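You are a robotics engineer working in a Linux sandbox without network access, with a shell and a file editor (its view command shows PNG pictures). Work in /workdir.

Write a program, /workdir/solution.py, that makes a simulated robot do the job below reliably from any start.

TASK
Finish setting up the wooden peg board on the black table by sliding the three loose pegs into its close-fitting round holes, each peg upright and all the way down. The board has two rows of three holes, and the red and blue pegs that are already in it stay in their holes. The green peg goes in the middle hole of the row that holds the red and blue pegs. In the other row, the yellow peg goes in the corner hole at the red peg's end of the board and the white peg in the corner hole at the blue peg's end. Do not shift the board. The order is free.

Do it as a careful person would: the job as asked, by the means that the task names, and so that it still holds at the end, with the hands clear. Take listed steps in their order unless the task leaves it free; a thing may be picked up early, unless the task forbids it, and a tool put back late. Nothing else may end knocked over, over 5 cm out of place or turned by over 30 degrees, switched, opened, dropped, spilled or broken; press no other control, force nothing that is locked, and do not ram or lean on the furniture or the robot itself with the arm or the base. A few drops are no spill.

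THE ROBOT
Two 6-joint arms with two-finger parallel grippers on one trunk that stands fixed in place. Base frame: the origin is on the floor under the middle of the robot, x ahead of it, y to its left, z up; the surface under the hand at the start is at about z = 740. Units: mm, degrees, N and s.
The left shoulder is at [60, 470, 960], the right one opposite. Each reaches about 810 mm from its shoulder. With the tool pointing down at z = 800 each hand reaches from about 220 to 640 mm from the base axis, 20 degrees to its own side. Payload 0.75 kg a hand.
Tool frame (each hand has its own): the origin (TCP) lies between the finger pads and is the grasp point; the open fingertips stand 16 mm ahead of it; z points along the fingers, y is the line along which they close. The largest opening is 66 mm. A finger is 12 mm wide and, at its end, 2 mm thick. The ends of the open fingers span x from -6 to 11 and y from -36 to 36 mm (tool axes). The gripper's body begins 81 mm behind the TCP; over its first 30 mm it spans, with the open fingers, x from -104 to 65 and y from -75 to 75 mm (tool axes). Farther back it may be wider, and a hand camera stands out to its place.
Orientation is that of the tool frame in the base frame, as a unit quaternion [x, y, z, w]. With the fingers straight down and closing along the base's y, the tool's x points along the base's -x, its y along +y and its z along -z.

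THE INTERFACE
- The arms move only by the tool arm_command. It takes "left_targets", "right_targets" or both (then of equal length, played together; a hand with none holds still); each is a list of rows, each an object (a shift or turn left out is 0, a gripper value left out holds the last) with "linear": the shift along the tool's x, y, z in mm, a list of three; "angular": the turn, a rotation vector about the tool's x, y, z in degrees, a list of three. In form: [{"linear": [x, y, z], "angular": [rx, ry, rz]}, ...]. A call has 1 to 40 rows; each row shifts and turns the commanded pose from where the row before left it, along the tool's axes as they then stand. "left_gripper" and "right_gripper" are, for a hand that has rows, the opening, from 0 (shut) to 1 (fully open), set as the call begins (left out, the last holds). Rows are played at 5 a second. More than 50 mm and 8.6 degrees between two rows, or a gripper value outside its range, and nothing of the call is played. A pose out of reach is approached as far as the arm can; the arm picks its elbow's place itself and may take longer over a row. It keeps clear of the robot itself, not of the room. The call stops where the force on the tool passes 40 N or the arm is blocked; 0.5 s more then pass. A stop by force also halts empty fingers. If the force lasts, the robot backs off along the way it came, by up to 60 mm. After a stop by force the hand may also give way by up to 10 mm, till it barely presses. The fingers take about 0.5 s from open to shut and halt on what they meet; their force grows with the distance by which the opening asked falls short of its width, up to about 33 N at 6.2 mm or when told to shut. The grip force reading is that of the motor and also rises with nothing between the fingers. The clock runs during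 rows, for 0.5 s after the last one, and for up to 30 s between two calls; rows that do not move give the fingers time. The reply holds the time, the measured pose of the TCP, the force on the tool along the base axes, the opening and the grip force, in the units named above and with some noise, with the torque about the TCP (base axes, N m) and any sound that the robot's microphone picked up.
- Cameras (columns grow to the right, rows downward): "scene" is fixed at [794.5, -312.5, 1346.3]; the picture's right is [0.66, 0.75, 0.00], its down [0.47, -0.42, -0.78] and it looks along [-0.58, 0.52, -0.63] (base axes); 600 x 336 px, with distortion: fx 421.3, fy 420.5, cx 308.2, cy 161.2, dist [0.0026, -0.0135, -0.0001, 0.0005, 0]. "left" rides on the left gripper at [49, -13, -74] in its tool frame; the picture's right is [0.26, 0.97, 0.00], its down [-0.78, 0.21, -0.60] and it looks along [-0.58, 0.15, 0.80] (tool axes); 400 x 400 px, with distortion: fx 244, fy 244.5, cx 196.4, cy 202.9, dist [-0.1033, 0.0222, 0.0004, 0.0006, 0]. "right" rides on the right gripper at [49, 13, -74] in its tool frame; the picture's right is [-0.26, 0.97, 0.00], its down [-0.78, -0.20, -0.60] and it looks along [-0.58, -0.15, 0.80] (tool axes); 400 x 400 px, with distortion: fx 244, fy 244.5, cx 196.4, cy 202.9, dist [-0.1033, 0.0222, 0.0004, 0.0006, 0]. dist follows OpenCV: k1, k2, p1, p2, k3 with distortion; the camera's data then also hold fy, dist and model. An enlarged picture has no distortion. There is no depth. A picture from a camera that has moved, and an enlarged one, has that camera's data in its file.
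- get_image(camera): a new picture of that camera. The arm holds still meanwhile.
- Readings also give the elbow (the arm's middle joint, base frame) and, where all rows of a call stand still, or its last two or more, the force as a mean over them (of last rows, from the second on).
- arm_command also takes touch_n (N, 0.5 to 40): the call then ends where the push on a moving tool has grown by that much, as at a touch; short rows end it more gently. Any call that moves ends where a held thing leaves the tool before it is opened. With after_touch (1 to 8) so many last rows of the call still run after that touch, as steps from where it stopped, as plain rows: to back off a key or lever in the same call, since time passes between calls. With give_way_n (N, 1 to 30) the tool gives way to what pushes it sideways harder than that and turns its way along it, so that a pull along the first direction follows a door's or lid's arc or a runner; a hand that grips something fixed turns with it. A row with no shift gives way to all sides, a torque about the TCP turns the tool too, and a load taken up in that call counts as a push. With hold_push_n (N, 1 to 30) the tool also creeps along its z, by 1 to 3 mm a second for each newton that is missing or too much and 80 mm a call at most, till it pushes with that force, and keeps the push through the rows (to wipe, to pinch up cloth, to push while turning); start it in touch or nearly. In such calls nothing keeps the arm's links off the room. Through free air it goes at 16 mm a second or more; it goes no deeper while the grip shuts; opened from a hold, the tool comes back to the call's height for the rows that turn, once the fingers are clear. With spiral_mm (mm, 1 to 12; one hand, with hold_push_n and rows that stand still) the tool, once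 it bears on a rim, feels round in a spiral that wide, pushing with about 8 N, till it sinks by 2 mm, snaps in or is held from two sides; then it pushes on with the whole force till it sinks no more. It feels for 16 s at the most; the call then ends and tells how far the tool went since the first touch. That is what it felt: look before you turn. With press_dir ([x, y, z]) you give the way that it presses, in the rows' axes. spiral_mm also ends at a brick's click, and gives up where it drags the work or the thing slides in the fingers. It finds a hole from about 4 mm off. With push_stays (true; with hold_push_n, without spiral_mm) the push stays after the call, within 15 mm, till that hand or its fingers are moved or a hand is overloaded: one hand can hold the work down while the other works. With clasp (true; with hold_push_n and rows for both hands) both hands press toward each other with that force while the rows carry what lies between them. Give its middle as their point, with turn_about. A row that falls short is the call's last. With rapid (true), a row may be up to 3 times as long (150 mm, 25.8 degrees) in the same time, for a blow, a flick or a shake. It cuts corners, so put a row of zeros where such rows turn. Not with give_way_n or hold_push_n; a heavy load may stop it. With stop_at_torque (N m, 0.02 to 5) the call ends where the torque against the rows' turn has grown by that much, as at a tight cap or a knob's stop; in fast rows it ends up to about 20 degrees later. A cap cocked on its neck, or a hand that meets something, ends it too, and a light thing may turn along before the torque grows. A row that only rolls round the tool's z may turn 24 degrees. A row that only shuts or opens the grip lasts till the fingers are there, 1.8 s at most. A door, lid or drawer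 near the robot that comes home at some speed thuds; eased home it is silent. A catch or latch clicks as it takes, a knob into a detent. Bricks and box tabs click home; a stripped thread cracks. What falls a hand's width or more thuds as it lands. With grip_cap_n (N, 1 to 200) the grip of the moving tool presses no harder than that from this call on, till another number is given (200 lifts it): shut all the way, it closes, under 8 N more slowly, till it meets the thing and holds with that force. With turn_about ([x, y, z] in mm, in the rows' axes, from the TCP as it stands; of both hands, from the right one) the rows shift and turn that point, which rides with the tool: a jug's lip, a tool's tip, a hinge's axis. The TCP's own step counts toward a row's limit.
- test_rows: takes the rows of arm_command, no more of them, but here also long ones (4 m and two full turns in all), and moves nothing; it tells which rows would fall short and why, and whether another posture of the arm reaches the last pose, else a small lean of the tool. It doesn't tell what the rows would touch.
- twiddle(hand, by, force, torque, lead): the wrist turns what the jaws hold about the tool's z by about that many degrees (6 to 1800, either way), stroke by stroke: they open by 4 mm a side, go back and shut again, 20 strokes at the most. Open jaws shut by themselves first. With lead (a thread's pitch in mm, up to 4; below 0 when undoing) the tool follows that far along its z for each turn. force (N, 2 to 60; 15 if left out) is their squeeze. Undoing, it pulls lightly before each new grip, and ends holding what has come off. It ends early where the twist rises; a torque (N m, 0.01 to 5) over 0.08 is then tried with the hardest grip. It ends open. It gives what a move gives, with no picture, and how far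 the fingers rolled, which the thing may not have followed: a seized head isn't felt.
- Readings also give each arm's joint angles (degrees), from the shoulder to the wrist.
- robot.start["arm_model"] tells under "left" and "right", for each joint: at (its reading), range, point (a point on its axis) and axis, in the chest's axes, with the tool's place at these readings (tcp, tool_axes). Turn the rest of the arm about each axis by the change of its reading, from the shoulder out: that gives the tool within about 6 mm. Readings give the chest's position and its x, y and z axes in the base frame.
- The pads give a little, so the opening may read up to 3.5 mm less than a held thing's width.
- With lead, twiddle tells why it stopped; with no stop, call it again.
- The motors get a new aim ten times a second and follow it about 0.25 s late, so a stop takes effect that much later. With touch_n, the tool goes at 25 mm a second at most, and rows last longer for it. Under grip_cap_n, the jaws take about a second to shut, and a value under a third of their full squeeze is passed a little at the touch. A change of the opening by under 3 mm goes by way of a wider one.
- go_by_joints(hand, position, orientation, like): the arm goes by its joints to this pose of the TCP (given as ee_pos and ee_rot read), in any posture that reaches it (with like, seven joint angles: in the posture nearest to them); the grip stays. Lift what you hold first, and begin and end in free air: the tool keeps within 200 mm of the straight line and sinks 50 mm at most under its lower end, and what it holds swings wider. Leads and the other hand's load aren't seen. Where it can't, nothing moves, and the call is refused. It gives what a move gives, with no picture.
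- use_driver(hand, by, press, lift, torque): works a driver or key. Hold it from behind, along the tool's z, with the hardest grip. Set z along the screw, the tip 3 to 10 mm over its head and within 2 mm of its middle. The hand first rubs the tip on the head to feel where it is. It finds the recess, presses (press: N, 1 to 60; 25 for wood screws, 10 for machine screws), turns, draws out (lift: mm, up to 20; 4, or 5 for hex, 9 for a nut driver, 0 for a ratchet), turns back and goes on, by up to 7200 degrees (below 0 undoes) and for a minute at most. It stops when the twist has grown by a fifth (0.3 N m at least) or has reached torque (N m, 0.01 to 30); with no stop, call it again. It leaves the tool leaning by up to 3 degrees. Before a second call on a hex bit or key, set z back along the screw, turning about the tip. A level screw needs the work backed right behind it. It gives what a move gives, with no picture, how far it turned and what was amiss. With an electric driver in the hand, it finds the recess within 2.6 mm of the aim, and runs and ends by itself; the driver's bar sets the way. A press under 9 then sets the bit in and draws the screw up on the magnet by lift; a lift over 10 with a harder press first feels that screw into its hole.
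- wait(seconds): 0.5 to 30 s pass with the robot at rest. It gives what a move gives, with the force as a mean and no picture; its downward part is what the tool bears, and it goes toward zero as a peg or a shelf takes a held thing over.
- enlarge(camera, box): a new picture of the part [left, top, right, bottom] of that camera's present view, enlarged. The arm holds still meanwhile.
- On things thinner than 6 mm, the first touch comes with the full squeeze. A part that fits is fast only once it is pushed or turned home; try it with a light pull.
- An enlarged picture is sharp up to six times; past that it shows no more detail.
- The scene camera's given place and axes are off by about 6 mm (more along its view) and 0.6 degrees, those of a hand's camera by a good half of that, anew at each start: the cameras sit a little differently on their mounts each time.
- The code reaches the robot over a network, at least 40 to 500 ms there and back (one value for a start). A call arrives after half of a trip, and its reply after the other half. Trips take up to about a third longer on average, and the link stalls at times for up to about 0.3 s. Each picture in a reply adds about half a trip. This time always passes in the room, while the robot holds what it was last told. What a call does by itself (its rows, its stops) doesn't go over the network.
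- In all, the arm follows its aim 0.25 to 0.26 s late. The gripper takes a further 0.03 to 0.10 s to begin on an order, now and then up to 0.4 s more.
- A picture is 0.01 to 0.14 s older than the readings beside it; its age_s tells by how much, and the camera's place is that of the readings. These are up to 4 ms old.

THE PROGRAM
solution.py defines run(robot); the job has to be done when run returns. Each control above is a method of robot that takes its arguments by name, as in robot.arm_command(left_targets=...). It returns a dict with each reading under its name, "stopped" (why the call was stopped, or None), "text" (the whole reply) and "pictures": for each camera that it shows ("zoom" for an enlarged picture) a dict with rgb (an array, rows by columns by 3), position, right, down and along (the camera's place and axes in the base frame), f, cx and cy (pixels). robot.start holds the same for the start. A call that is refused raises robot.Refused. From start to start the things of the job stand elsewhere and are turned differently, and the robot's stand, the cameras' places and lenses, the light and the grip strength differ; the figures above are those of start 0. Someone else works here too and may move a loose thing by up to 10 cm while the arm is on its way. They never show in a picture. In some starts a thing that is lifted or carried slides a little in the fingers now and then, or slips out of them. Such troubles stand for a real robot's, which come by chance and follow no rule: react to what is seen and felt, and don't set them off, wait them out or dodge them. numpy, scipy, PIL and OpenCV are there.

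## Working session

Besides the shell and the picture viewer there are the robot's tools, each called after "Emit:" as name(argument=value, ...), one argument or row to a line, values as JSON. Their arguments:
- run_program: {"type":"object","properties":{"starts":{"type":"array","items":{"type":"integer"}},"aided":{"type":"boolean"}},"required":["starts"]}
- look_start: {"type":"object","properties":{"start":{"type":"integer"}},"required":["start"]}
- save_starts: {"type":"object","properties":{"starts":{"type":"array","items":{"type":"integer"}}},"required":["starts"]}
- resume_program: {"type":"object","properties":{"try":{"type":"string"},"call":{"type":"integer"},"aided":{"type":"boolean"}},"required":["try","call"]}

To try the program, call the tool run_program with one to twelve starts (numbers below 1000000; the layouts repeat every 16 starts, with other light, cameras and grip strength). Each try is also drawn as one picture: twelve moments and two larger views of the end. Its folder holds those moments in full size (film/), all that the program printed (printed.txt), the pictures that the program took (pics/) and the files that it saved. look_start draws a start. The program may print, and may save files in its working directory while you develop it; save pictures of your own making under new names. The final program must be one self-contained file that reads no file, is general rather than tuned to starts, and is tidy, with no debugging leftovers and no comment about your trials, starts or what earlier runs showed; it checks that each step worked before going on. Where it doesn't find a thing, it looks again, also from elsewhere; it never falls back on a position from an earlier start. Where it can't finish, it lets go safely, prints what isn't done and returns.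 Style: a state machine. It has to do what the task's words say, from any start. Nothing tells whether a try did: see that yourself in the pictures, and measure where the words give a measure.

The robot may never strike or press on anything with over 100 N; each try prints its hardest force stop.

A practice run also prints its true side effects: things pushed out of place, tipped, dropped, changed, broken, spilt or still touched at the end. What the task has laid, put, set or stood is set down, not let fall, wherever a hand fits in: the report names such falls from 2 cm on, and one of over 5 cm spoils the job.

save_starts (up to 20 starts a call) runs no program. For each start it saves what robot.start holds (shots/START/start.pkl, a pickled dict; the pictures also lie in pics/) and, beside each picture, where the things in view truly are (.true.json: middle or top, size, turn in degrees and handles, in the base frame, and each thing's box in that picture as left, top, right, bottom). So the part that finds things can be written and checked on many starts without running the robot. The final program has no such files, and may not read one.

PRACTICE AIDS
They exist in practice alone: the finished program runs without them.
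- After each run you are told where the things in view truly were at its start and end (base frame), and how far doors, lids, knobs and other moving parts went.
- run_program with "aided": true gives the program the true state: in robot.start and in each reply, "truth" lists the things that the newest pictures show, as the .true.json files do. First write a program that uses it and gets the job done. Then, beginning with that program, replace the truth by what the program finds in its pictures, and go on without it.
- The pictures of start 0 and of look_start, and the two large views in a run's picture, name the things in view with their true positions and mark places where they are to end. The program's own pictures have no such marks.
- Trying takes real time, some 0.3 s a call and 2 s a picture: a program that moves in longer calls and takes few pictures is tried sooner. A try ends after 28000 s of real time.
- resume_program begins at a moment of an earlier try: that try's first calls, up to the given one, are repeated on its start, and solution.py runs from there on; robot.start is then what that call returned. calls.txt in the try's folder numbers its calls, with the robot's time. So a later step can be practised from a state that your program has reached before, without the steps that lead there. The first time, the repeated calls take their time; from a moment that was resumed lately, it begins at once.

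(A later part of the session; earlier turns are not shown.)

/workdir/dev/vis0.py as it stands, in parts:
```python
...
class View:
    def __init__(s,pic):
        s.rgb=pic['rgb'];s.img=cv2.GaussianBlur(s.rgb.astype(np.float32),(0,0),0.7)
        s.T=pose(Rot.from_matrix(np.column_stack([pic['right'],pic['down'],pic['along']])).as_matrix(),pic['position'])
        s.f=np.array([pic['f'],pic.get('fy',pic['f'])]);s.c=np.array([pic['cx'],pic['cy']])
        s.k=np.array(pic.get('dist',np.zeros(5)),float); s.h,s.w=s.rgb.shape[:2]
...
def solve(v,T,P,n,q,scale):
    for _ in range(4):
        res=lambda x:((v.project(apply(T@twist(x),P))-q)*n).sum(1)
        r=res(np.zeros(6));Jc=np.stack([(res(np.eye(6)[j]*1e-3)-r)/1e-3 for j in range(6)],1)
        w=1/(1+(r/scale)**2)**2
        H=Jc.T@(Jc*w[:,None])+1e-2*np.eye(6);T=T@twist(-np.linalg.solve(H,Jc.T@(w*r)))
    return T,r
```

View /workdir/dev/b.png

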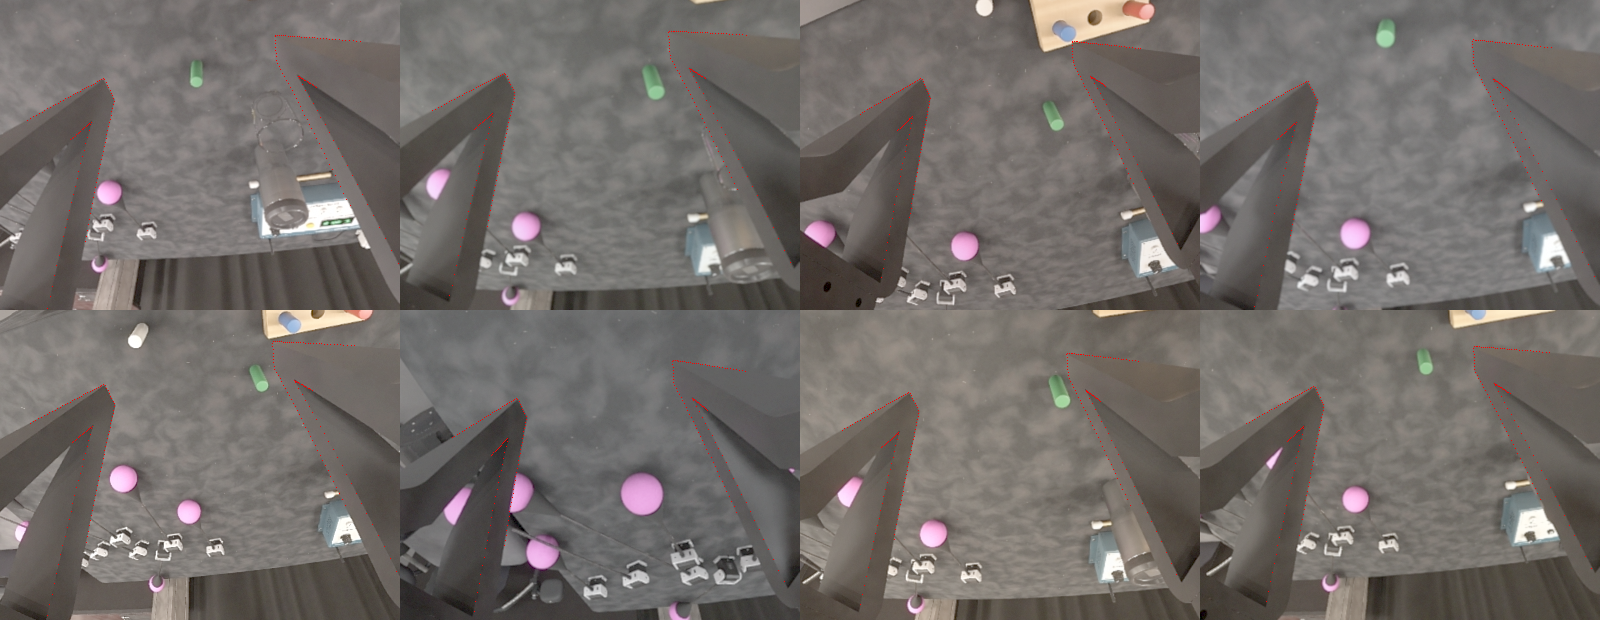

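```bash
cd /workdir; cat > dev/col.py <<'EOF'
import pickle,sys,json,numpy as np,cv2
crops=[]
for s in range(0,36,3):
    d=pickle.load(open(f'shots/{s}/start.pkl','rb'));row=[]
    for c in('scene','left','right'):
        rgb=d['pictures'][c]['rgb'];hsv=cv2.cvtColor(rgb,cv2.COLOR_RGB2HSV_FULL).astype(float)*[360/256,1,1]
        out=f'{s} {c} med {np.median(rgb.reshape(-1,3),0).astype(int)}'
        H,S,V=hsv.transpose(2,0,1)
        for t in json.load(open(f'shots/{s}/pics/000_{c}.true.json'))['things']:
            if t['name']=='peg board' or (t['name']=='wooden peg' and t['yaw']==-90 and t['centre'][2]<772):
                l,tp,r,b=t['box'];m=np.zeros(H.shape,bool);m[max(tp,0):b,max(l,0):r]=1;m&=(V>90)&(H>20)&(H<70)&(S>40)
                m=cv2.erode(m.astype(np.uint8),np.ones((3,3)))>0
                if m.sum()>30: out+=f" | {t['name'][:5]} H{np.percentile(H[m],[3,50,97]).round().astype(int)} S{np.percentile(S[m],[3,50,97]).astype(int)}"
        if '|' in out: print(out)
EOF
python3 dev/col.py
```

```text
0 scene med [51 49 47] | woode H[41 42 46] S[145 204 218] | peg b H[32 34 35] S[ 91 104 126]
0 left med [53 48 44] | woode H[39 41 48] S[135 184 233] | peg b H[31 34 37] S[ 93 108 128]
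0 right med [52 50 47] | woode H[41 42 44] S[179 208 212] | peg b H[31 37 39] S[ 73  88 121]
3 scene med [58 55 54] | woode H[41 42 50] S[134 197 205] | peg b H[31 32 34] S[ 90 105 132]
3 left med [64 59 57] | woode H[38 49 60] S[ 76 143 195] | peg b H[37 53 59] S[60 66 86]
3 right med [57 53 51] | woode H[39 41 42] S[174 203 208] | peg b H[28 37 44] S[ 60  83 121]
6 scene med [65 58 54] | woode H[38 41 45] S[160 190 232] | peg b H[30 31 31] S[109 121 137]
6 left med [61 57 53] | woode H[41 48 60] S[ 62 137 205] | peg b H[31 37 41] S[ 82  96 124]Traceback (most recent call last):
  File "/workdir/dev/col.py", line 11, in <module>
    l,tp,r,b=t['box'];m=np.zeros(H.shape,bool);m[max(tp,0):b,max(l,0):r]=1;m&=(V>90)&(H>20)&(H<70)&(S>40)
             ~^^^^^^^
KeyError: 'box'
```

```bash
cd /workdir; sed -i "s/if t\['name'\]=='peg board' or (t\['name'\]=='wooden peg' and t\['yaw'\]==-90 and t\['centre'\]\[2\]<772):/if 'box' in t and (t['name']=='peg board' or (t['name']=='wooden peg' and t['yaw']==-90 and t['centre'][2]<772)):/; s/range(0,36,3)/range(9,36,3)/" dev/col.py; python3 dev/col.py | sed 's/woode/yel/;s/peg b/wood/'
```

```text
9 scene med [54 51 49] | yel H[39 44 48] S[151 195 223] | wood H[31 32 35] S[ 92 105 126]
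9 left med [56 55 51] | yel H[44 51 55] S[113 151 170] | wood H[32 34 39] S[ 91 105 122]
9 right med [48 47 45] | yel H[42 44 45] S[187 209 214] | wood H[34 37 44] S[ 64  91 115]
12 scene med [47 46 47] | yel H[42 45 46] S[155 195 206] | wood H[30 31 44] S[ 85  95 151]
12 left med [41 42 43] | yel H[42 49 52] S[125 154 214] | wood H[32 35 39] S[70 82 98]
12 right med [42 45 48] | yel H[46 48 49] S[173 195 201] | wood H[37 44 51] S[44 58 86]
15 scene med [70 70 72] | yel H[41 46 60] S[124 183 208] | wood H[31 35 45] S[ 69  86 121]
15 left med [60 62 65] | yel H[41 60 60] S[ 49 102 193] | wood H[31 37 48] S[ 59  80 103]
15 right med [51 49 50] | wood H[30 32 45] S[ 47  75 119]
18 scene med [55 51 47] | yel H[41 42 45] S[128 209 221] | wood H[31 32 34] S[104 118 139]
18 left med [69 65 58] | yel H[42 52 56] S[132 145 198] | wood H[31 34 38] S[100 113 135]
18 right med [62 60 56] | wood H[31 41 60] S[ 47  87 139]
21 scene med [53 47 43] | yel H[38 39 42] S[171 211 233] | wood H[28 31 31] S[108 125 140]
21 left med [66 61 57] | yel H[38 59 60] S[ 93 123 219] | wood H[28 39 52] S[ 69  92 141]
21 right med [57 52 49] | yel H[39 42 55] S[ 59 205 213] | wood H[30 39 53] S[ 46  79 131]
24 scene med [52 52 54] | yel H[42 45 48] S[146 179 221] | wood H[31 32 34] S[ 87  98 109]
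24 left med [59 60 60] | yel H[44 46 46] S[150 173 192] | wood H[31 32 34] S[ 91  97 118]
27 scene med [55 54 55] | yel H[44 46 53] S[128 192 200] | wood H[31 37 41] S[ 77  90 137]
27 left med [64 59 55] | yel H[38 41 60] S[ 94 189 231] | wood H[30 44 49] S[ 67  81 139]
27 right med [69 58 52] | wood H[25 51 60] S[ 47  67 168]
30 scene med [68 64 60] | yel H[41 44 46] S[147 188 221] | wood H[31 32 34] S[ 98 111 134]
30 left med [52 49 45] | yel H[39 48 49] S[139 167 217] | wood H[31 34 37] S[ 97 107 140]
30 right med [52 46 43] | yel H[38 39 39] S[188 212 220] | wood H[28 31 34] S[ 86 108 130]
33 scene med [59 59 59] | yel H[42 46 48] S[153 195 225] | wood H[32 35 37] S[ 87  99 118]
33 left med [55 55 54] | yel H[45 46 48] S[148 167 193] | wood H[31 32 34] S[ 90  96 124]
33 right med [49 50 51] | yel H[42 44 45] S[179 201 207] | wood H[32 35 44] S[ 51  84 117]
```

```bash
mkdir -p /workdir/src; cd /workdir/src
cat > 0_head.py <<'EOF'
"""Slide the green, yellow and white pegs into their holes in the peg board.

The scene camera gives a rough map. The hand cameras then fit the outlines of peg and board, which
shows where the hand truly is, and the arm closes the rest with small joint steps. Job is the state
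machine. Lengths are in mm, angles in degrees, poses are 4 x 4 matrices.
"""
import itertools

import cv2
import numpy as np
from numpy.linalg import inv, norm
from scipy.spatial.transform import Rotation

UP = np.array([0.0, 0.0, 1.0])
TABLE_Z = 740.0

# A peg's frame lies in the middle of its foot, z along the peg.
PEG_RADIUS, PEG_LENGTH, PEG_CHAMFER = 9.5, 60.0, 0.7

# The board's frame lies in the middle of its top, x toward the row of the red and blue pegs.
BOARD_HALF, BOARD_HEIGHT, BOARD_BEVEL = np.array([50.0, 75.0]), 26.0, 1.0
HOLE_RADIUS, HOLE_DEPTH, HOLE_PITCH = 10.4, 20.0, 48.0
HOLE_OF = {"red": (1, 1), "green": (1, 0), "blue": (1, -1),
           "yellow": (-1, 1), "spare": (-1, 0), "white": (-1, -1)}
FIXED, LOOSE = ("red", "blue"), ("green", "white", "yellow")

# A finger in the tool frame, y counted outward from its pad: the corners of the edges that the hand
# camera sees, those edges (from, to, samples), and the corners of its bulk.
FINGER_CORNERS = np.array([[7.8, 0.7, 18.0], [-1.6, -0.1, 15.9], [-20.4, 5.2, -34.3], [13.4, 15.1, -11.6],
                           [1.8, 1.8, -2.1], [-17.9, 7.4, -55.2], [4.8, 2.8, -14.5]])
FINGER_EDGES = ((1, 2, 32), (0, 1, 8), (0, 3, 32), (4, 5, 24), (4, 6, 16))
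FINGER_BULK = np.array([[7.8, 0.7, 18.0], [-1.6, -0.1, 15.9], [-30.0, 7.5, -60.0], [20.0, 32.0, -45.0],
                        [24.0, 4.0, -45.0], [-30.0, 38.0, -60.0]])
PINCH = np.array([2.0, 0.0, 8.0])
FULL_OPENING = 66.0


# ---------------------------------------------------------------- geometry

def unit(v):
    return v / norm(v, axis=-1, keepdims=True)


def pose(rotation=None, position=(0, 0, 0)):
    result = np.eye(4)
    if rotation is not None:
        result[:3, :3] = rotation
    result[:3, 3] = position
    return result


def shifted(frame, by):
    return pose(position=by) @ frame


def apply(frame, points):
    return points @ frame[:3, :3].T + frame[:3, 3]


def turn(vector):
    return Rotation.from_rotvec(vector, degrees=True).as_matrix()


def turn_vector(rotation):
    return Rotation.from_matrix(rotation).as_rotvec(degrees=True)


def turn_onto(a, b):
    """The smallest rotation that takes direction a to direction b."""
    return Rotation.align_vectors([b], [a])[0].as_matrix()


def angle_between(a, b):
    return np.degrees(np.arccos(np.clip(unit(a) @ unit(b), -1, 1)))


def heading(degrees):
    return np.array([np.cos(np.radians(degrees)), np.sin(np.radians(degrees)), 0.0])


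def bearing(vector):
    return np.degrees(np.arctan2(vector[1], vector[0]))


def ring(radius, count, z=0.0):
    return np.array([radius * heading(a) + z * UP for a in np.arange(count) * 360 / count])


def grid(*axes):
    return np.stack(np.meshgrid(*axes, indexing="ij"), -1).reshape(-1, len(axes))


def span(reach, step):
    return np.arange(-reach, reach + step / 2, step)


def tool_rotation(azimuth, lean):
    """Fingers down and leaning toward the azimuth, closing across it, the hand camera behind them."""
    z = np.sin(np.radians(lean)) * heading(azimuth) - np.cos(np.radians(lean)) * UP
    y = heading(azimuth + 90)
    return np.column_stack([np.cross(y, z), y, z])


def placing(rotation, point, at):
    """The pose of that rotation which brings one of its points to a place."""
    return pose(rotation, at - rotation @ point)


def peg_body(start=0.0):
    slim = PEG_RADIUS - PEG_CHAMFER
    return np.vstack([ring(slim, 48, start), ring(PEG_RADIUS, 48, start + PEG_CHAMFER),
                      ring(PEG_RADIUS, 48, PEG_LENGTH - PEG_CHAMFER), ring(slim, 48, PEG_LENGTH)])


PEG, SEATED_PEG = peg_body(), peg_body(HOLE_DEPTH)
PEG_MIDDLE = UP * PEG_LENGTH / 2
BOARD = grid([-1, 1], [-1, 1], [-1, 0]) * [*BOARD_HALF, BOARD_HEIGHT]


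class Board:
    """The board's pose, and the side (+1 or -1 along its y) on which the red peg stands."""

    def __init__(self, frame, red_side):
        self.frame, self.red_side = frame, red_side

    def moved(self, frame):
        return Board(frame, self.red_side)

    def hole(self, name):
        """The middle of a hole's rim, in the board's frame."""
        row, column = HOLE_OF[name]
        return HOLE_PITCH * np.array([row / 2, column * self.red_side, 0.0])

    def mouth(self, name):
        return apply(self.frame, self.hole(name))

    def seat(self, name):
        """The pose of a peg that is all the way down in that hole."""
        return self.frame @ pose(position=self.hole(name) - HOLE_DEPTH * UP)

    def distance(self, points):
        """How far points lie outside the board's outline."""
        local = np.abs(apply(inv(self.frame), points)[..., :2])
        return norm(np.maximum(local - BOARD_HALF, 0), axis=-1)
EOF
cat > 1_vision.py <<'EOF'


# ---------------------------------------------------------------- vision

class View:
    """A picture with its camera. A hand's view also has its tool pose and the fingers' opening."""

    def __init__(self, picture):
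        self.rgb = picture["rgb"]
        self.smooth = cv2.GaussianBlur(self.rgb.astype(np.float32), (0, 0), 0.7)
        self.size = np.array(self.rgb.shape[1::-1])
        self.focal = np.array([picture["f"], picture.get("fy", picture["f"])], float)
        self.centre = np.array([picture["cx"], picture["cy"]], float)
        self.distortion = np.array(picture.get("dist", np.zeros(5)), float)
        axes = np.column_stack([picture["right"], picture["down"], picture["along"]])
        self.camera = pose(Rotation.from_matrix(axes).as_matrix(), picture["position"])
        self.tool, self.opening = None, None
        self.masks = self._colour_masks()

    def _colour_masks(self):
        hue, saturation, value = cv2.split(cv2.cvtColor(self.smooth, cv2.COLOR_RGB2HSV))
        yellowness = (self.smooth[..., 1] - self.smooth[..., 2]) / np.maximum(value, 1)
        dull = (saturation < 0.25) & (value < 130)
        table = np.median(self.smooth[dull], axis=0) + 1 if dull.any() else np.full(3, 50.0)
        balanced = cv2.cvtColor((self.smooth / table).astype(np.float32), cv2.COLOR_RGB2HSV)[..., 1]
        grey = np.minimum(saturation, balanced)
        lit = value > 30
        yellow = lit & (hue > 36) & (hue < 70) & (yellowness > 0.37)
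        timber = lit & (hue > 18) & (hue < 64) & (grey > 0.17) & ~yellow
        glow = np.percentile(value[timber], 80) if timber.any() else 255
        return {"red": lit & ((hue < 14) | (hue > 345)) & (saturation > 0.35),
                "green": lit & (hue > 90) & (hue < 165) & (saturation > 0.27),
                "blue": lit & (hue > 195) & (hue < 240) & (saturation > 0.3),
                "yellow": yellow,
                "white": (grey < 0.15) & (value > 1.7 * table.max()),
                "wood": timber & (value > 0.6 * glow)}

    def project(self, points):
        local = apply(inv(self.camera), points)
        depth = np.maximum(local[..., 2], 1.0)
        x, y = local[..., 0] / depth, local[..., 1] / depth
        k1, k2, p1, p2, k3 = self.distortion
        r = np.minimum(x * x + y * y, 2.5)
        gain = 1 + r * (k1 + r * (k2 + r * k3))
        bent = np.stack([x * gain + 2 * p1 * x * y + p2 * (r + 2 * x * x),
                         y * gain + 2 * p2 * x * y + p1 * (r + 2 * y * y)], -1)
        return bent * self.focal + self.centre

    def point_at(self, pixel, z):
        """Where the ray through a pixel meets the level z, or None."""
        plain = ((pixel - self.centre) / self.focal).reshape(1, 1, 2)
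        ray = self.camera[:3, :3] @ [*cv2.undistortPoints(plain, np.eye(3), self.distortion).ravel(), 1]
        if ray[2] > -0.15:
            return None
        return self.camera[:3, 3] + ray * (z - self.camera[2, 3]) / ray[2]

    def scale_at(self, point):
        """Pixels per mm."""
        return self.focal[0] / max(apply(inv(self.camera), point)[2], 1.0)

    def contains(self, pixels):
        return np.all((pixels > 2) & (pixels < self.size - 3), axis=-1)

    def sample(self, image, pixels):
        pixels = np.atleast_2d(pixels.astype(np.float32))
        flat = pixels.ndim == 2
        values = cv2.remap(image.astype(np.float32, copy=False), pixels[None] if flat else pixels, None,
                           cv2.INTER_LINEAR, borderMode=cv2.BORDER_REPLICATE)
        return values[0] if flat else values

    def normals(self, points, tangents):
        """The pixels of points on a curve, and the curve's normals there."""
        pixels = self.project(points)
        along = unit(self.project(points + 0.1 * unit(tangents)) - pixels)
        return pixels, along[:, ::-1] * [1, -1]

    def outline(self, corners, spacing):
        """Points and tangents on the outline of a convex body, about `spacing` pixels apart."""
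        local = apply(inv(self.camera), corners)
        flat = local[:, :2] / np.maximum(local[:, 2:], 1.0) * self.focal
        loop = cv2.convexHull(flat.astype(np.float32), returnPoints=False).ravel()
        loop = np.append(loop, loop[0])
        run = np.append(0, np.cumsum(norm(np.diff(flat[loop], axis=0), axis=1)))
        at = np.linspace(0, run[-1], int(np.clip(run[-1] / spacing, 12, 400)), endpoint=False)
        side = np.searchsorted(run, at, side="right") - 1
        tangents = corners[loop[side + 1]] - corners[loop[side]]
        share = (at - run[side]) / (run[side + 1] - run[side])
        return corners[loop[side]] + share[:, None] * tangents, tangents

    def cover(self, bodies, margin=0):
        """The pixels that convex bodies cover."""
        mask = np.zeros(self.rgb.shape[:2], np.uint8)
        for corners in bodies:
            polygon = np.clip(self.project(self.outline(corners, 3)[0]), -2000, 2000)
            cv2.fillPoly(mask, [np.round(polygon * 8).astype(np.int32)], 1, shift=3)
        return cv2.dilate(mask, np.ones((2 * margin + 1,) * 2, np.uint8)) > 0

    def finger_parts(self, corners):
        """Finger corners, placed on both fingers."""
        if self.tool is None:
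            return []
        return [apply(self.tool, (corners + [0, self.opening / 2, 0]) * [1, side, 1]) for side in (1, -1)]

    def hidden(self, bodies=(), margin=3):
        return self.cover([*self.finger_parts(FINGER_BULK), *bodies], margin)


def find_mount_error(view):
    """How far the hand camera sits from its stated place (tool axes), judged by the fingers' edges."""
    points, tangents = [], []
    for corners in view.finger_parts(FINGER_CORNERS):
        for a, b, count in FINGER_EDGES:
            share = (np.arange(count)[:, None] + 0.5) / count
            points.append(corners[a] + share * (corners[b] - corners[a]))
            tangents.append(np.tile(corners[b] - corners[a], (count, 1)))
    points = np.vstack(points)
    normals = view.normals(points, np.vstack(tangents))[1]
    shade = np.log(view.smooth.mean(axis=2) + 10)
    slope = np.dstack([cv2.Sobel(shade, -1, 1, 0), cv2.Sobel(shade, -1, 0, 1)]) / 8

    def scores(errors):
        pixels = view.project(points - errors[:, None])
        contrast = (view.sample(slope, pixels) * normals).sum(-1) * view.contains(pixels)
        return np.abs(np.clip(contrast, -0.03, 0.03).reshape(len(errors), -1, 8).mean(2)).mean(1)

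    best = np.zeros(3)
    for reach, step in ((9.0, 0.6), (0.8, 0.2)):
        across = span(reach, step)
        errors = best + grid(across, across, span(1.7 * reach, 2.5 * step)) @ view.camera[:3, :3].T
        best = errors[np.concatenate([scores(part) for part in np.array_split(errors, 20)]).argmax()]
    return view.tool[:3, :3].T @ best


def find_pegs(view, colour, level=TABLE_Z, seated=False):
    """Patches of a colour that have a peg's size and shape: (match, pose) for each way that a peg could
    stand or lie on that level, the best first."""
    mask = cv2.morphologyEx(view.masks[colour].astype(np.uint8), cv2.MORPH_CLOSE, np.ones((3, 3), np.uint8))
    count, labels, stats, centres = cv2.connectedComponentsWithStats(mask)
    visible = ~view.hidden(margin=0)
    if seated:
        body, postures = SEATED_PEG, [(np.eye(3), PEG_LENGTH / 2 - HOLE_DEPTH)]
    else:
        body, postures = PEG, [(np.eye(3), PEG_LENGTH / 2)]
        postures += [(turn_onto(UP, heading(a)), PEG_RADIUS) for a in range(0, 180, 15)]
    found = []
    for label in range(1, count):
        rough = view.point_at(centres[label], level + PEG_RADIUS)
        if rough is None or not 150 < stats[label, cv2.CC_STAT_AREA] / view.scale_at(rough) ** 2 < 4000:
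            continue
        patch, fits = labels == label, []
        for rotation, height in postures:
            aim = centres[label]
            for _ in range(2):
                middle = view.point_at(aim, level + height)
                if middle is None:
                    break
                frame = placing(rotation, PEG_MIDDLE, middle)
                shape = view.cover([apply(frame, body)]) & visible
                if not shape.any():
                    break
                aim = aim + centres[label] - np.argwhere(shape).mean(0)[::-1]
            else:
                fits.append(((shape & patch).sum() / (shape | patch).sum(), frame))
        found += [fit for fit in fits if fit[0] > 0.5]
    return sorted(found, key=lambda fit: -fit[0])


def steepest(profiles, offsets):
    """Where each profile peaks, finer than its samples, and how high."""
    rows = np.arange(len(profiles))
    top = np.clip(profiles.argmax(1), 1, profiles.shape[1] - 2)
    before, peak, after = (profiles[rows, top + k] for k in (-1, 0, 1))
    rest = np.clip(0.5 * (before - after) / np.minimum(before - 2 * peak + after, -1e-6), -1, 1)
    return offsets[top] + rest * (offsets[1] - offsets[0]), peak


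def edge_profiles(view, image, pixels, normals, reach):
    """How the image changes along the normals, within `reach` of the pixels."""
    offsets = span(np.ceil(reach) + 0.5, 0.5)
    values = view.sample(image, pixels[:, None] + offsets[:, None] * normals[:, None])
    return values[:, 2:] - values[:, :-2], offsets[1:-1]


def fit_pose(view, frame, points, normals, targets, weights, tolerance):
    """Move a frame till its points lie on the edges found. Returns it with the misses, in pixels."""
    local = apply(inv(frame), points)

    def stepped(step):
        return frame @ pose(turn(step[3:]), step[:3])

    def misses(step):
        return ((view.project(apply(stepped(step), local)) - targets) * normals).sum(1)

    for _ in range(3):
        miss = misses(np.zeros(6))
        slopes = np.column_stack([(misses(0.01 * axis) - miss) / 0.01 for axis in np.eye(6)])
        trust = weights / (1 + (miss / tolerance) ** 2) ** 2
        damping = 0.02 * tolerance ** 2 * np.eye(6)
        frame = stepped(-np.linalg.solve(slopes.T @ (slopes * trust[:, None]) + damping, slopes.T @ (trust * miss)))
    return frame, misses(np.zeros(6))


def fit_peg(view, colour, frame, others=(), reach=6.0):
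    """Refine a peg's pose on its outline, from up to `reach` mm off. Returns it with the share of the
    outline that agrees."""
    hidden = view.hidden(others)
    mask = cv2.GaussianBlur(view.masks[colour].astype(np.float32), (0, 0), 1.0)
    scale = view.scale_at(apply(frame, PEG_MIDDLE))
    agreement = 0.0
    for search in [reach * scale * k for k in (1, 1, 0.6, 0.4, 0.25)] + [3, 2, 2]:
        search = max(search, 2)
        points, tangents = view.outline(apply(frame, PEG), 2)
        pixels, normals = view.normals(points, tangents)
        shown = view.contains(pixels) & (view.sample(hidden, pixels) < 0.5)
        if shown.mean() < 0.3:
            return frame, 0.0
        points, pixels, normals = points[shown], pixels[shown], normals[shown]
        if search > 3:
            change, offsets = edge_profiles(view, mask, pixels, normals, search)
            offset, strength = steepest(-change, offsets)
            clear = strength > 0.15
        else:
            change, offsets = edge_profiles(view, view.smooth, pixels, normals, search)
            offset, strength = steepest(norm(change, axis=2), offsets)
            clear = strength > 6
        targets = pixels + offset[:, None] * normals
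        frame, miss = fit_pose(view, frame, points, normals, targets, 1.0 * clear, max(search / 2.5, 0.7))
        inside = view.sample(mask, pixels - 3 * normals) > 0.4
        agreement = np.mean(clear & inside & (np.abs(miss) < 1.0))
    return frame, agreement


def standing_bodies(board, filled):
    return [apply(board.seat(name), SEATED_PEG) for name in filled]


def match_board(view, board, filled, others=(), reach=36.0):
    """Shift and turn the board till its colours match the picture. Returns it with the match (at most 1)."""
    holes = np.array([board.hole(name) for name in HOLE_OF])
    top = grid(span(45, 9), span(70, 10), [0.0])
    top = top[norm(top[:, None] - holes, axis=2).min(1) > HOLE_RADIUS + 3]
    spot = np.vstack([np.zeros(3), ring(6, 9)])
    pits = np.vstack([board.hole(name) + spot for name in HOLE_OF if name not in filled])
    border = np.vstack([grid([-55, 55], span(70, 7), [0, -BOARD_HEIGHT]),
                        grid(span(49, 7), [-80, 80], [0, -BOARD_HEIGHT])])
    around = view.project(apply(board.frame, border))
    border = border[view.sample(view.cover([apply(board.frame, BOARD)], 1), around) < 0.5]
    hidden = view.hidden(others)
    behind_pegs = view.cover(standing_bodies(board, filled), 1)
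    wood = np.where(hidden, 0, 2.0 * view.masks["wood"] - 1).astype(np.float32)
    tests = []
    for points, image in ((top, wood), (pits, -2 * wood), (border, -wood)):
        tests.append((points[view.sample(behind_pegs, view.project(apply(board.frame, points))) < 0.5], image))
    for name in FIXED:
        tests.append((board.hole(name) + grid([0], [0], np.arange(8, 40, 4)), 3.0 * view.masks[name]))
    tests = [(points, image.astype(np.float32)) for points, image in tests if len(points)]

    def scores(frame, shifts):
        total, possible = 0.0, 0.0
        for points, image in tests:
            pixels = view.project(apply(frame, points) + shifts[:, None])
            shown = view.contains(pixels) * (1 - view.sample(hidden, pixels))
            total = total + (view.sample(image, pixels) * shown).sum(1)
            possible = possible + shown.sum(1) * np.abs(image).max()
        return total, possible

    frame, match = board.frame, 0.0
    for extent, step, rise, yaw in ((reach, 4.0, 8.0, 6.0), (4.5, 1.5, 3.0, 2.0)):
        shifts = grid(span(extent, step), span(extent, step), span(rise, rise))
        trials = []
        for angle in span(yaw, yaw):
            turned = frame @ pose(turn(angle * UP))
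            total, possible = scores(turned, shifts)
            quality = total / (possible + 40)
            trials.append((quality.max(), shifted(turned, shifts[quality.argmax()])))
        match, frame = max(trials, key=lambda trial: trial[0])
    return board.moved(frame), match


def find_board(view, filled):
    """The board anywhere in the picture, by way of its red and blue pegs, or None."""
    level = TABLE_Z + BOARD_HEIGHT
    reds, blues = (find_pegs(view, colour, level, seated=True)[:3] for colour in FIXED)
    best, best_match = None, 0.45
    for (_, red), (_, blue), side in itertools.product(reds, blues, (1, -1)):
        row = red[:3, 3] - blue[:3, 3]
        if abs(norm(row) - 2 * HOLE_PITCH) > 20:
            continue
        rotation = turn((bearing(side * row) - 90) * UP)
        middle = (red[:3, 3] + blue[:3, 3]) / 2 + HOLE_DEPTH * UP
        guess = Board(placing(rotation, np.array([HOLE_PITCH / 2, 0, 0]), middle), side)
        board, match = match_board(view, guess, filled, reach=8.0)
        if match > best_match:
            best, best_match = board, match
    if best is None:
        return None
    centre = view.point_at(view.project(best.frame[:3, 3]), level)
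    return best.moved(pose(best.frame[:3, :3], centre))


def fit_board(view, board, filled, others=(), reach=4.0):
    """Refine the board's pose on the rims of its open holes and on its top edges. Returns it with the
    share of the rims that agrees."""
    circle = ring(1, 48)
    open_holes = [board.hole(name) for name in HOLE_OF if name not in filled]
    points = [hole + HOLE_RADIUS * circle for hole in open_holes]
    tangents = [np.cross(UP, circle)] * len(open_holes)
    on_rim = len(open_holes) * len(circle)
    eye = apply(inv(board.frame), view.camera[:3, 3])
    for outward in ring(1, 4):
        along = np.cross(outward, UP)
        distance, length = np.abs(outward[:2]) @ BOARD_HALF, np.abs(along[:2]) @ BOARD_HALF
        if eye @ outward < distance - 5:
            points.append(outward * distance - BOARD_BEVEL * UP + span(length - 6, 3)[:, None] * along)
            tangents.append(np.tile(along, (len(points[-1]), 1)))
    points, tangents = np.vstack(points), np.vstack(tangents)
    rim = np.arange(len(points)) < on_rim
    brightness = view.smooth[..., :2].mean(axis=2)
    frame, agreement = board.frame, 0.0
    scale = min(view.scale_at(frame[:3, 3]), view.focal[0] / 100)
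    for search in [reach * scale * k for k in (1, 1, 0.6, 0.35)] + [2, 2]:
        search = max(search, 2)
        placed = apply(frame, points)
        pixels, normals = view.normals(placed, tangents @ frame[:3, :3].T)
        hidden = view.hidden([*standing_bodies(board.moved(frame), filled), *others], int(search / 2) + 3)
        shown = view.contains(pixels) & (view.sample(hidden, pixels) < 0.5)
        if (shown & rim).sum() < 30:
            return board, 0.0
        change, offsets = edge_profiles(view, brightness, pixels, normals, search)
        offset, strength = steepest(-change, offsets)
        weights = shown * (strength > 6) * np.where(rim, 1.0, 0.4)
        targets = pixels + offset[:, None] * normals
        frame, miss = fit_pose(view, frame, placed, normals, targets, weights, max(search / 2.5, 0.7))
        agreement = np.mean(((weights > 0) & (np.abs(miss) < 1.0))[shown & rim])
    return board.moved(frame), agreement
EOF
cat > ../dev/lib.py <<'EOF'
import os;os.environ['OMP_NUM_THREADS']='1';os.environ['OPENBLAS_NUM_THREADS']='1'
import glob,pickle,json,time,sys
exec(''.join(open(f).read() for f in sorted(glob.glob('/workdir/src/*.py'))))
np.set_printoptions(suppress=True,linewidth=200,precision=2)
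EOF
cat > ../dev/t_scene.py <<'EOF'
exec(open('/workdir/dev/lib.py').read())
for s in sorted(int(x.split('/')[-1]) for x in glob.glob('/workdir/shots/*')):
    d=pickle.load(open(f'/workdir/shots/{s}/start.pkl','rb'));t0=time.time()
    th=json.load(open(f'/workdir/shots/{s}/pics/000_scene.true.json'))['things']
    pegs=np.array([t['centre'] for t in th if t['name']=='wooden peg']);B=np.array([t['centre'] for t in th if t['name']=='peg board'][0])
    v=View(d['pictures']['scene']);b=find_board(v,FIXED)
    out=f'{s:2d} '+('NO BOARD' if b is None else f'b {(b.frame[:2,3]-B[:2]).round()} {bearing(b.frame[:3,0]):.0f} {b.red_side}')
    for c in LOOSE:
        f=find_pegs(v,c)
        if not f: out+=f' | {c} NONE';continue
        m=apply(f[0][1],PEG_MIDDLE);e=norm(pegs[:,:2]-m[:2],axis=1).min()
        far=[x[0] for x in f if norm(apply(x[1],PEG_MIDDLE)-m)>60];ly=[x[0] for x in f if x[1][2,2]<.5]
        out+=f' | {c[0]} {f[0][0]:.2f} e{e:.0f} {"up" if f[0][1][2,2]>.5 else "LY"} ly{max(ly,default=0):.2f} o{max(far,default=0):.2f}'
    print(out,f'{time.time()-t0:.1f}s')
EOF
python3 ../dev/t_scene.py
```

```text
 0 b [-15.  12.] -0 1 | g 0.96 e19 up ly0.80 o0.00 | w 0.91 e20 up ly0.82 o0.70 | y 0.87 e23 up ly0.75 o0.00 0.4s
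 1 b [-5. -7.] -1 1 | g 0.83 e5 up ly0.74 o0.56 | w 0.56 e3 up ly0.00 o0.00 | y 0.91 e11 up ly0.86 o0.57 0.4s
 2 b [10. 10.] -1 1 | g 0.94 e17 up ly0.70 o0.00 | w 0.72 e1900 LY ly0.72 o0.70 | y 0.88 e18 up ly0.79 o0.00 0.7s
 3 b [ 3. 11.] 0 1 | g 0.88 e12 up ly0.00 o0.00 | w 0.86 e13 up ly0.82 o0.82 | y 0.90 e12 up ly0.84 o0.00 0.6s
 4 b [-5. -2.] 0 1 | g 0.94 e4 up ly0.81 o0.00 | w 0.83 e37 LY ly0.83 o0.55 | y 0.83 e4 up ly0.74 o0.00 0.3s
 5 NO BOARD | g 0.92 e6 up ly0.81 o0.00 | w 0.68 e665 LY ly0.68 o0.67 | y 0.89 e7 up ly0.78 o0.00 0.5s
 6 NO BOARD | g 0.94 e5 up ly0.94 o0.72 | w 0.73 e667 LY ly0.73 o0.70 | y 0.87 e10 up ly0.71 o0.00 0.2s
 7 b [-2.  6.] 1 1 | g 0.96 e7 up ly0.85 o0.00 | w 0.68 e31 LY ly0.68 o0.64 | y 0.80 e11 up ly0.68 o0.56 0.6s
 8 b [-25.   7.] -1 1 | g 0.87 e21 up ly0.77 o0.00 | w 0.93 e30 up ly0.82 o0.00 | y 0.87 e29 up ly0.71 o0.00 0.3s
 9 b [-12.  -3.] -1 1 | g 0.91 e12 up ly0.77 o0.00 | w 0.87 e654 up ly0.86 o0.86 | y 0.91 e10 up ly0.88 o0.00 0.7s
10 NO BOARD | g 0.94 e7 up ly0.61 o0.00 | w 0.87 e6 up ly0.63 o0.00 | y 0.83 e13 up ly0.77 o0.00 0.3s
11 b [-18.  -8.] -0 1 | g 0.94 e20 up ly0.86 o0.57 | w 0.84 e15 up ly0.83 o0.68 | y 0.84 e13 up ly0.76 o0.52 0.6s
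12 b [ 9. -1.] -1 1 | g 0.77 e12 up ly0.75 o0.00 | w 0.91 e10 up ly0.82 o0.79 | y 0.89 e11 up ly0.75 o0.00 0.2s
13 b [21. 13.] 1 1 | g 0.89 e26 up ly0.87 o0.00 | w 0.86 e27 up ly0.80 o0.67 | y 0.90 e21 up ly0.75 o0.00 0.3s
14 b [ -2. -10.] -1 1 | g 0.85 e7 up ly0.73 o0.00 | w 0.86 e932 LY ly0.86 o0.79 | y 0.85 e10 up ly0.77 o0.00 0.4s
15 b [  5. -14.] -1 1 | g 0.91 e17 up ly0.76 o0.00 | w 0.72 e1018 LY ly0.72 o0.68 | y 0.95 e15 up ly0.81 o0.00 0.4s
16 b [-9. -2.] -0 1 | g 0.92 e11 up ly0.86 o0.85 | w 0.78 e8 up ly0.71 o0.69 | y 0.89 e7 up ly0.70 o0.00 0.5s
17 NO BOARD | g 0.86 e11 up ly0.80 o0.00 | w 0.77 e1384 LY ly0.77 o0.71 | y 0.86 e6 up ly0.85 o0.00 0.5s
18 b [2. 1.] -2 1 | g 0.87 e7 up ly0.82 o0.00 | w 0.71 e1171 LY ly0.71 o0.68 | y 0.93 e4 up ly0.86 o0.00 0.5s
19 b [ -1. -11.] -2 1 | g 0.70 e11 up ly0.57 o0.00 | w 0.80 e34 LY ly0.80 o0.63 | y 0.94 e10 up ly0.75 o0.00 0.3s
20 NO BOARD | g 0.92 e5 up ly0.87 o0.00 | w 0.85 e36 LY ly0.85 o0.00 | y 0.82 e26 LY ly0.82 o0.00 0.2s
21 b [-1. -8.] -0 1 | g 0.92 e8 up ly0.77 o0.00 | w 0.80 e8 up ly0.78 o0.65 | y 0.88 e6 up ly0.77 o0.00 0.4s
22 b [9. 7.] -1 1 | g 0.93 e15 up ly0.82 o0.00 | w 0.73 e17 LY ly0.73 o0.69 | y 0.94 e7 up ly0.83 o0.00 0.3s
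23 b [-5. -3.] 1 1 | g 0.91 e6 up ly0.73 o0.00 | w 0.74 e472 LY ly0.74 o0.74 | y 0.91 e6 up ly0.86 o0.00 0.7s
24 b [12. -1.] 2 1 | g 0.95 e17 up ly0.73 o0.00 | w 0.73 e818 LY ly0.73 o0.72 | y 0.91 e10 up ly0.84 o0.60 0.8s
25 b [-5. -5.] 1 1 | g 0.94 e7 up ly0.69 o0.00 | w 0.83 e17 up ly0.73 o0.72 | y 0.92 e7 up ly0.81 o0.00 0.7s
26 b [-4. -1.] -2 1 | g 0.88 e3 up ly0.72 o0.00 | w 0.74 e9 up ly0.62 o0.00 | y 0.86 e5 up ly0.69 o0.00 0.3s
27 b [5. 6.] 1 1 | g 0.87 e14 LY ly0.87 o0.00 | w 0.91 e5 up ly0.85 o0.77 | y 0.89 e6 up ly0.73 o0.00 0.4s
28 b [-3. -5.] -0 1 | g 0.93 e5 up ly0.91 o0.00 | w 0.74 e3 up ly0.66 o0.72 | y 0.94 e6 up ly0.77 o0.68 0.4s
29 b [-7.  4.] -1 1 | g 0.88 e11 up ly0.54 o0.00 | w 0.88 e12 up ly0.71 o0.71 | y 0.88 e10 up ly0.80 o0.00 0.3s
30 b [11. -6.] -1 1 | g 0.92 e13 up ly0.89 o0.00 | w 0.63 e727 LY ly0.63 o0.62 | y 0.89 e14 up ly0.70 o0.00 0.5s
31 b [0. 4.] 0 1 | g 0.91 e7 up ly0.83 o0.54 | w 0.62 e9 up ly0.53 o0.00 | y 0.88 e5 up ly0.83 o0.00 0.4s
32 NO BOARD | g 0.93 e5 up ly0.54 o0.00 | w 0.83 e3 up ly0.76 o0.76 | y 0.87 e502 LY ly0.87 o0.74 0.3s
33 b [-4.  4.] 1 1 | g 0.83 e2 up ly0.73 o0.00 | w 0.75 e2 up ly0.73 o0.71 | y 0.95 e4 up ly0.87 o0.00 0.7s
34 NO BOARD | g 0.91 e14 up ly0.85 o0.00 | w 0.74 e12 up ly0.68 o0.67 | y 0.87 e10 up ly0.77 o0.00 0.5s
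35 b [9. 3.] -1 1 | g 0.83 e15 up ly0.78 o0.00 | w 0.89 e9 up ly0.80 o0.66 | y 0.85 e16 LY ly0.85 o0.00 0.4s
```

```bash
cd /workdir; cat > dev/t_mask.py <<'EOF'
exec(open('/workdir/dev/lib.py').read())
COL=dict(wood=(150,110,60),red=(255,0,0),green=(0,255,0),blue=(0,80,255),yellow=(255,255,0),white=(255,255,255))
ims=[]
for s in map(int,sys.argv[1:]):
    d=pickle.load(open(f'/workdir/shots/{s}/start.pkl','rb'));v=View(d['pictures']['scene'])
    th=json.load(open(f'/workdir/shots/{s}/pics/000_scene.true.json'))['things'];B=np.array([t['centre'] for t in th if t['name']=='peg board'][0])
    m=np.zeros_like(v.rgb)
    for c in COL:m[v.masks[c]]=COL[c]
    u,w=np.clip(v.project(B),[100,70],[500,266]).astype(int)
    ims.append(cv2.resize(np.vstack([x[w-70:w+70,u-100:u+100] for x in(v.rgb,m)]),None,fx=2,fy=2,interpolation=cv2.INTER_NEAREST))
    print(s,[[round(f[0],2) for f in find_pegs(v,c,766,True)] for c in FIXED])
cv2.imwrite('/workdir/dev/b.png',np.hstack(ims)[...,::-1])
EOF
python3 dev/t_mask.py 5 10 20 1
```

```text
5 [[np.float64(0.82)], []]
10 [[np.float64(0.71)], []]
20 [[np.float64(0.6)], []]
1 [[np.float64(0.76)], [np.float64(0.6)]]
```

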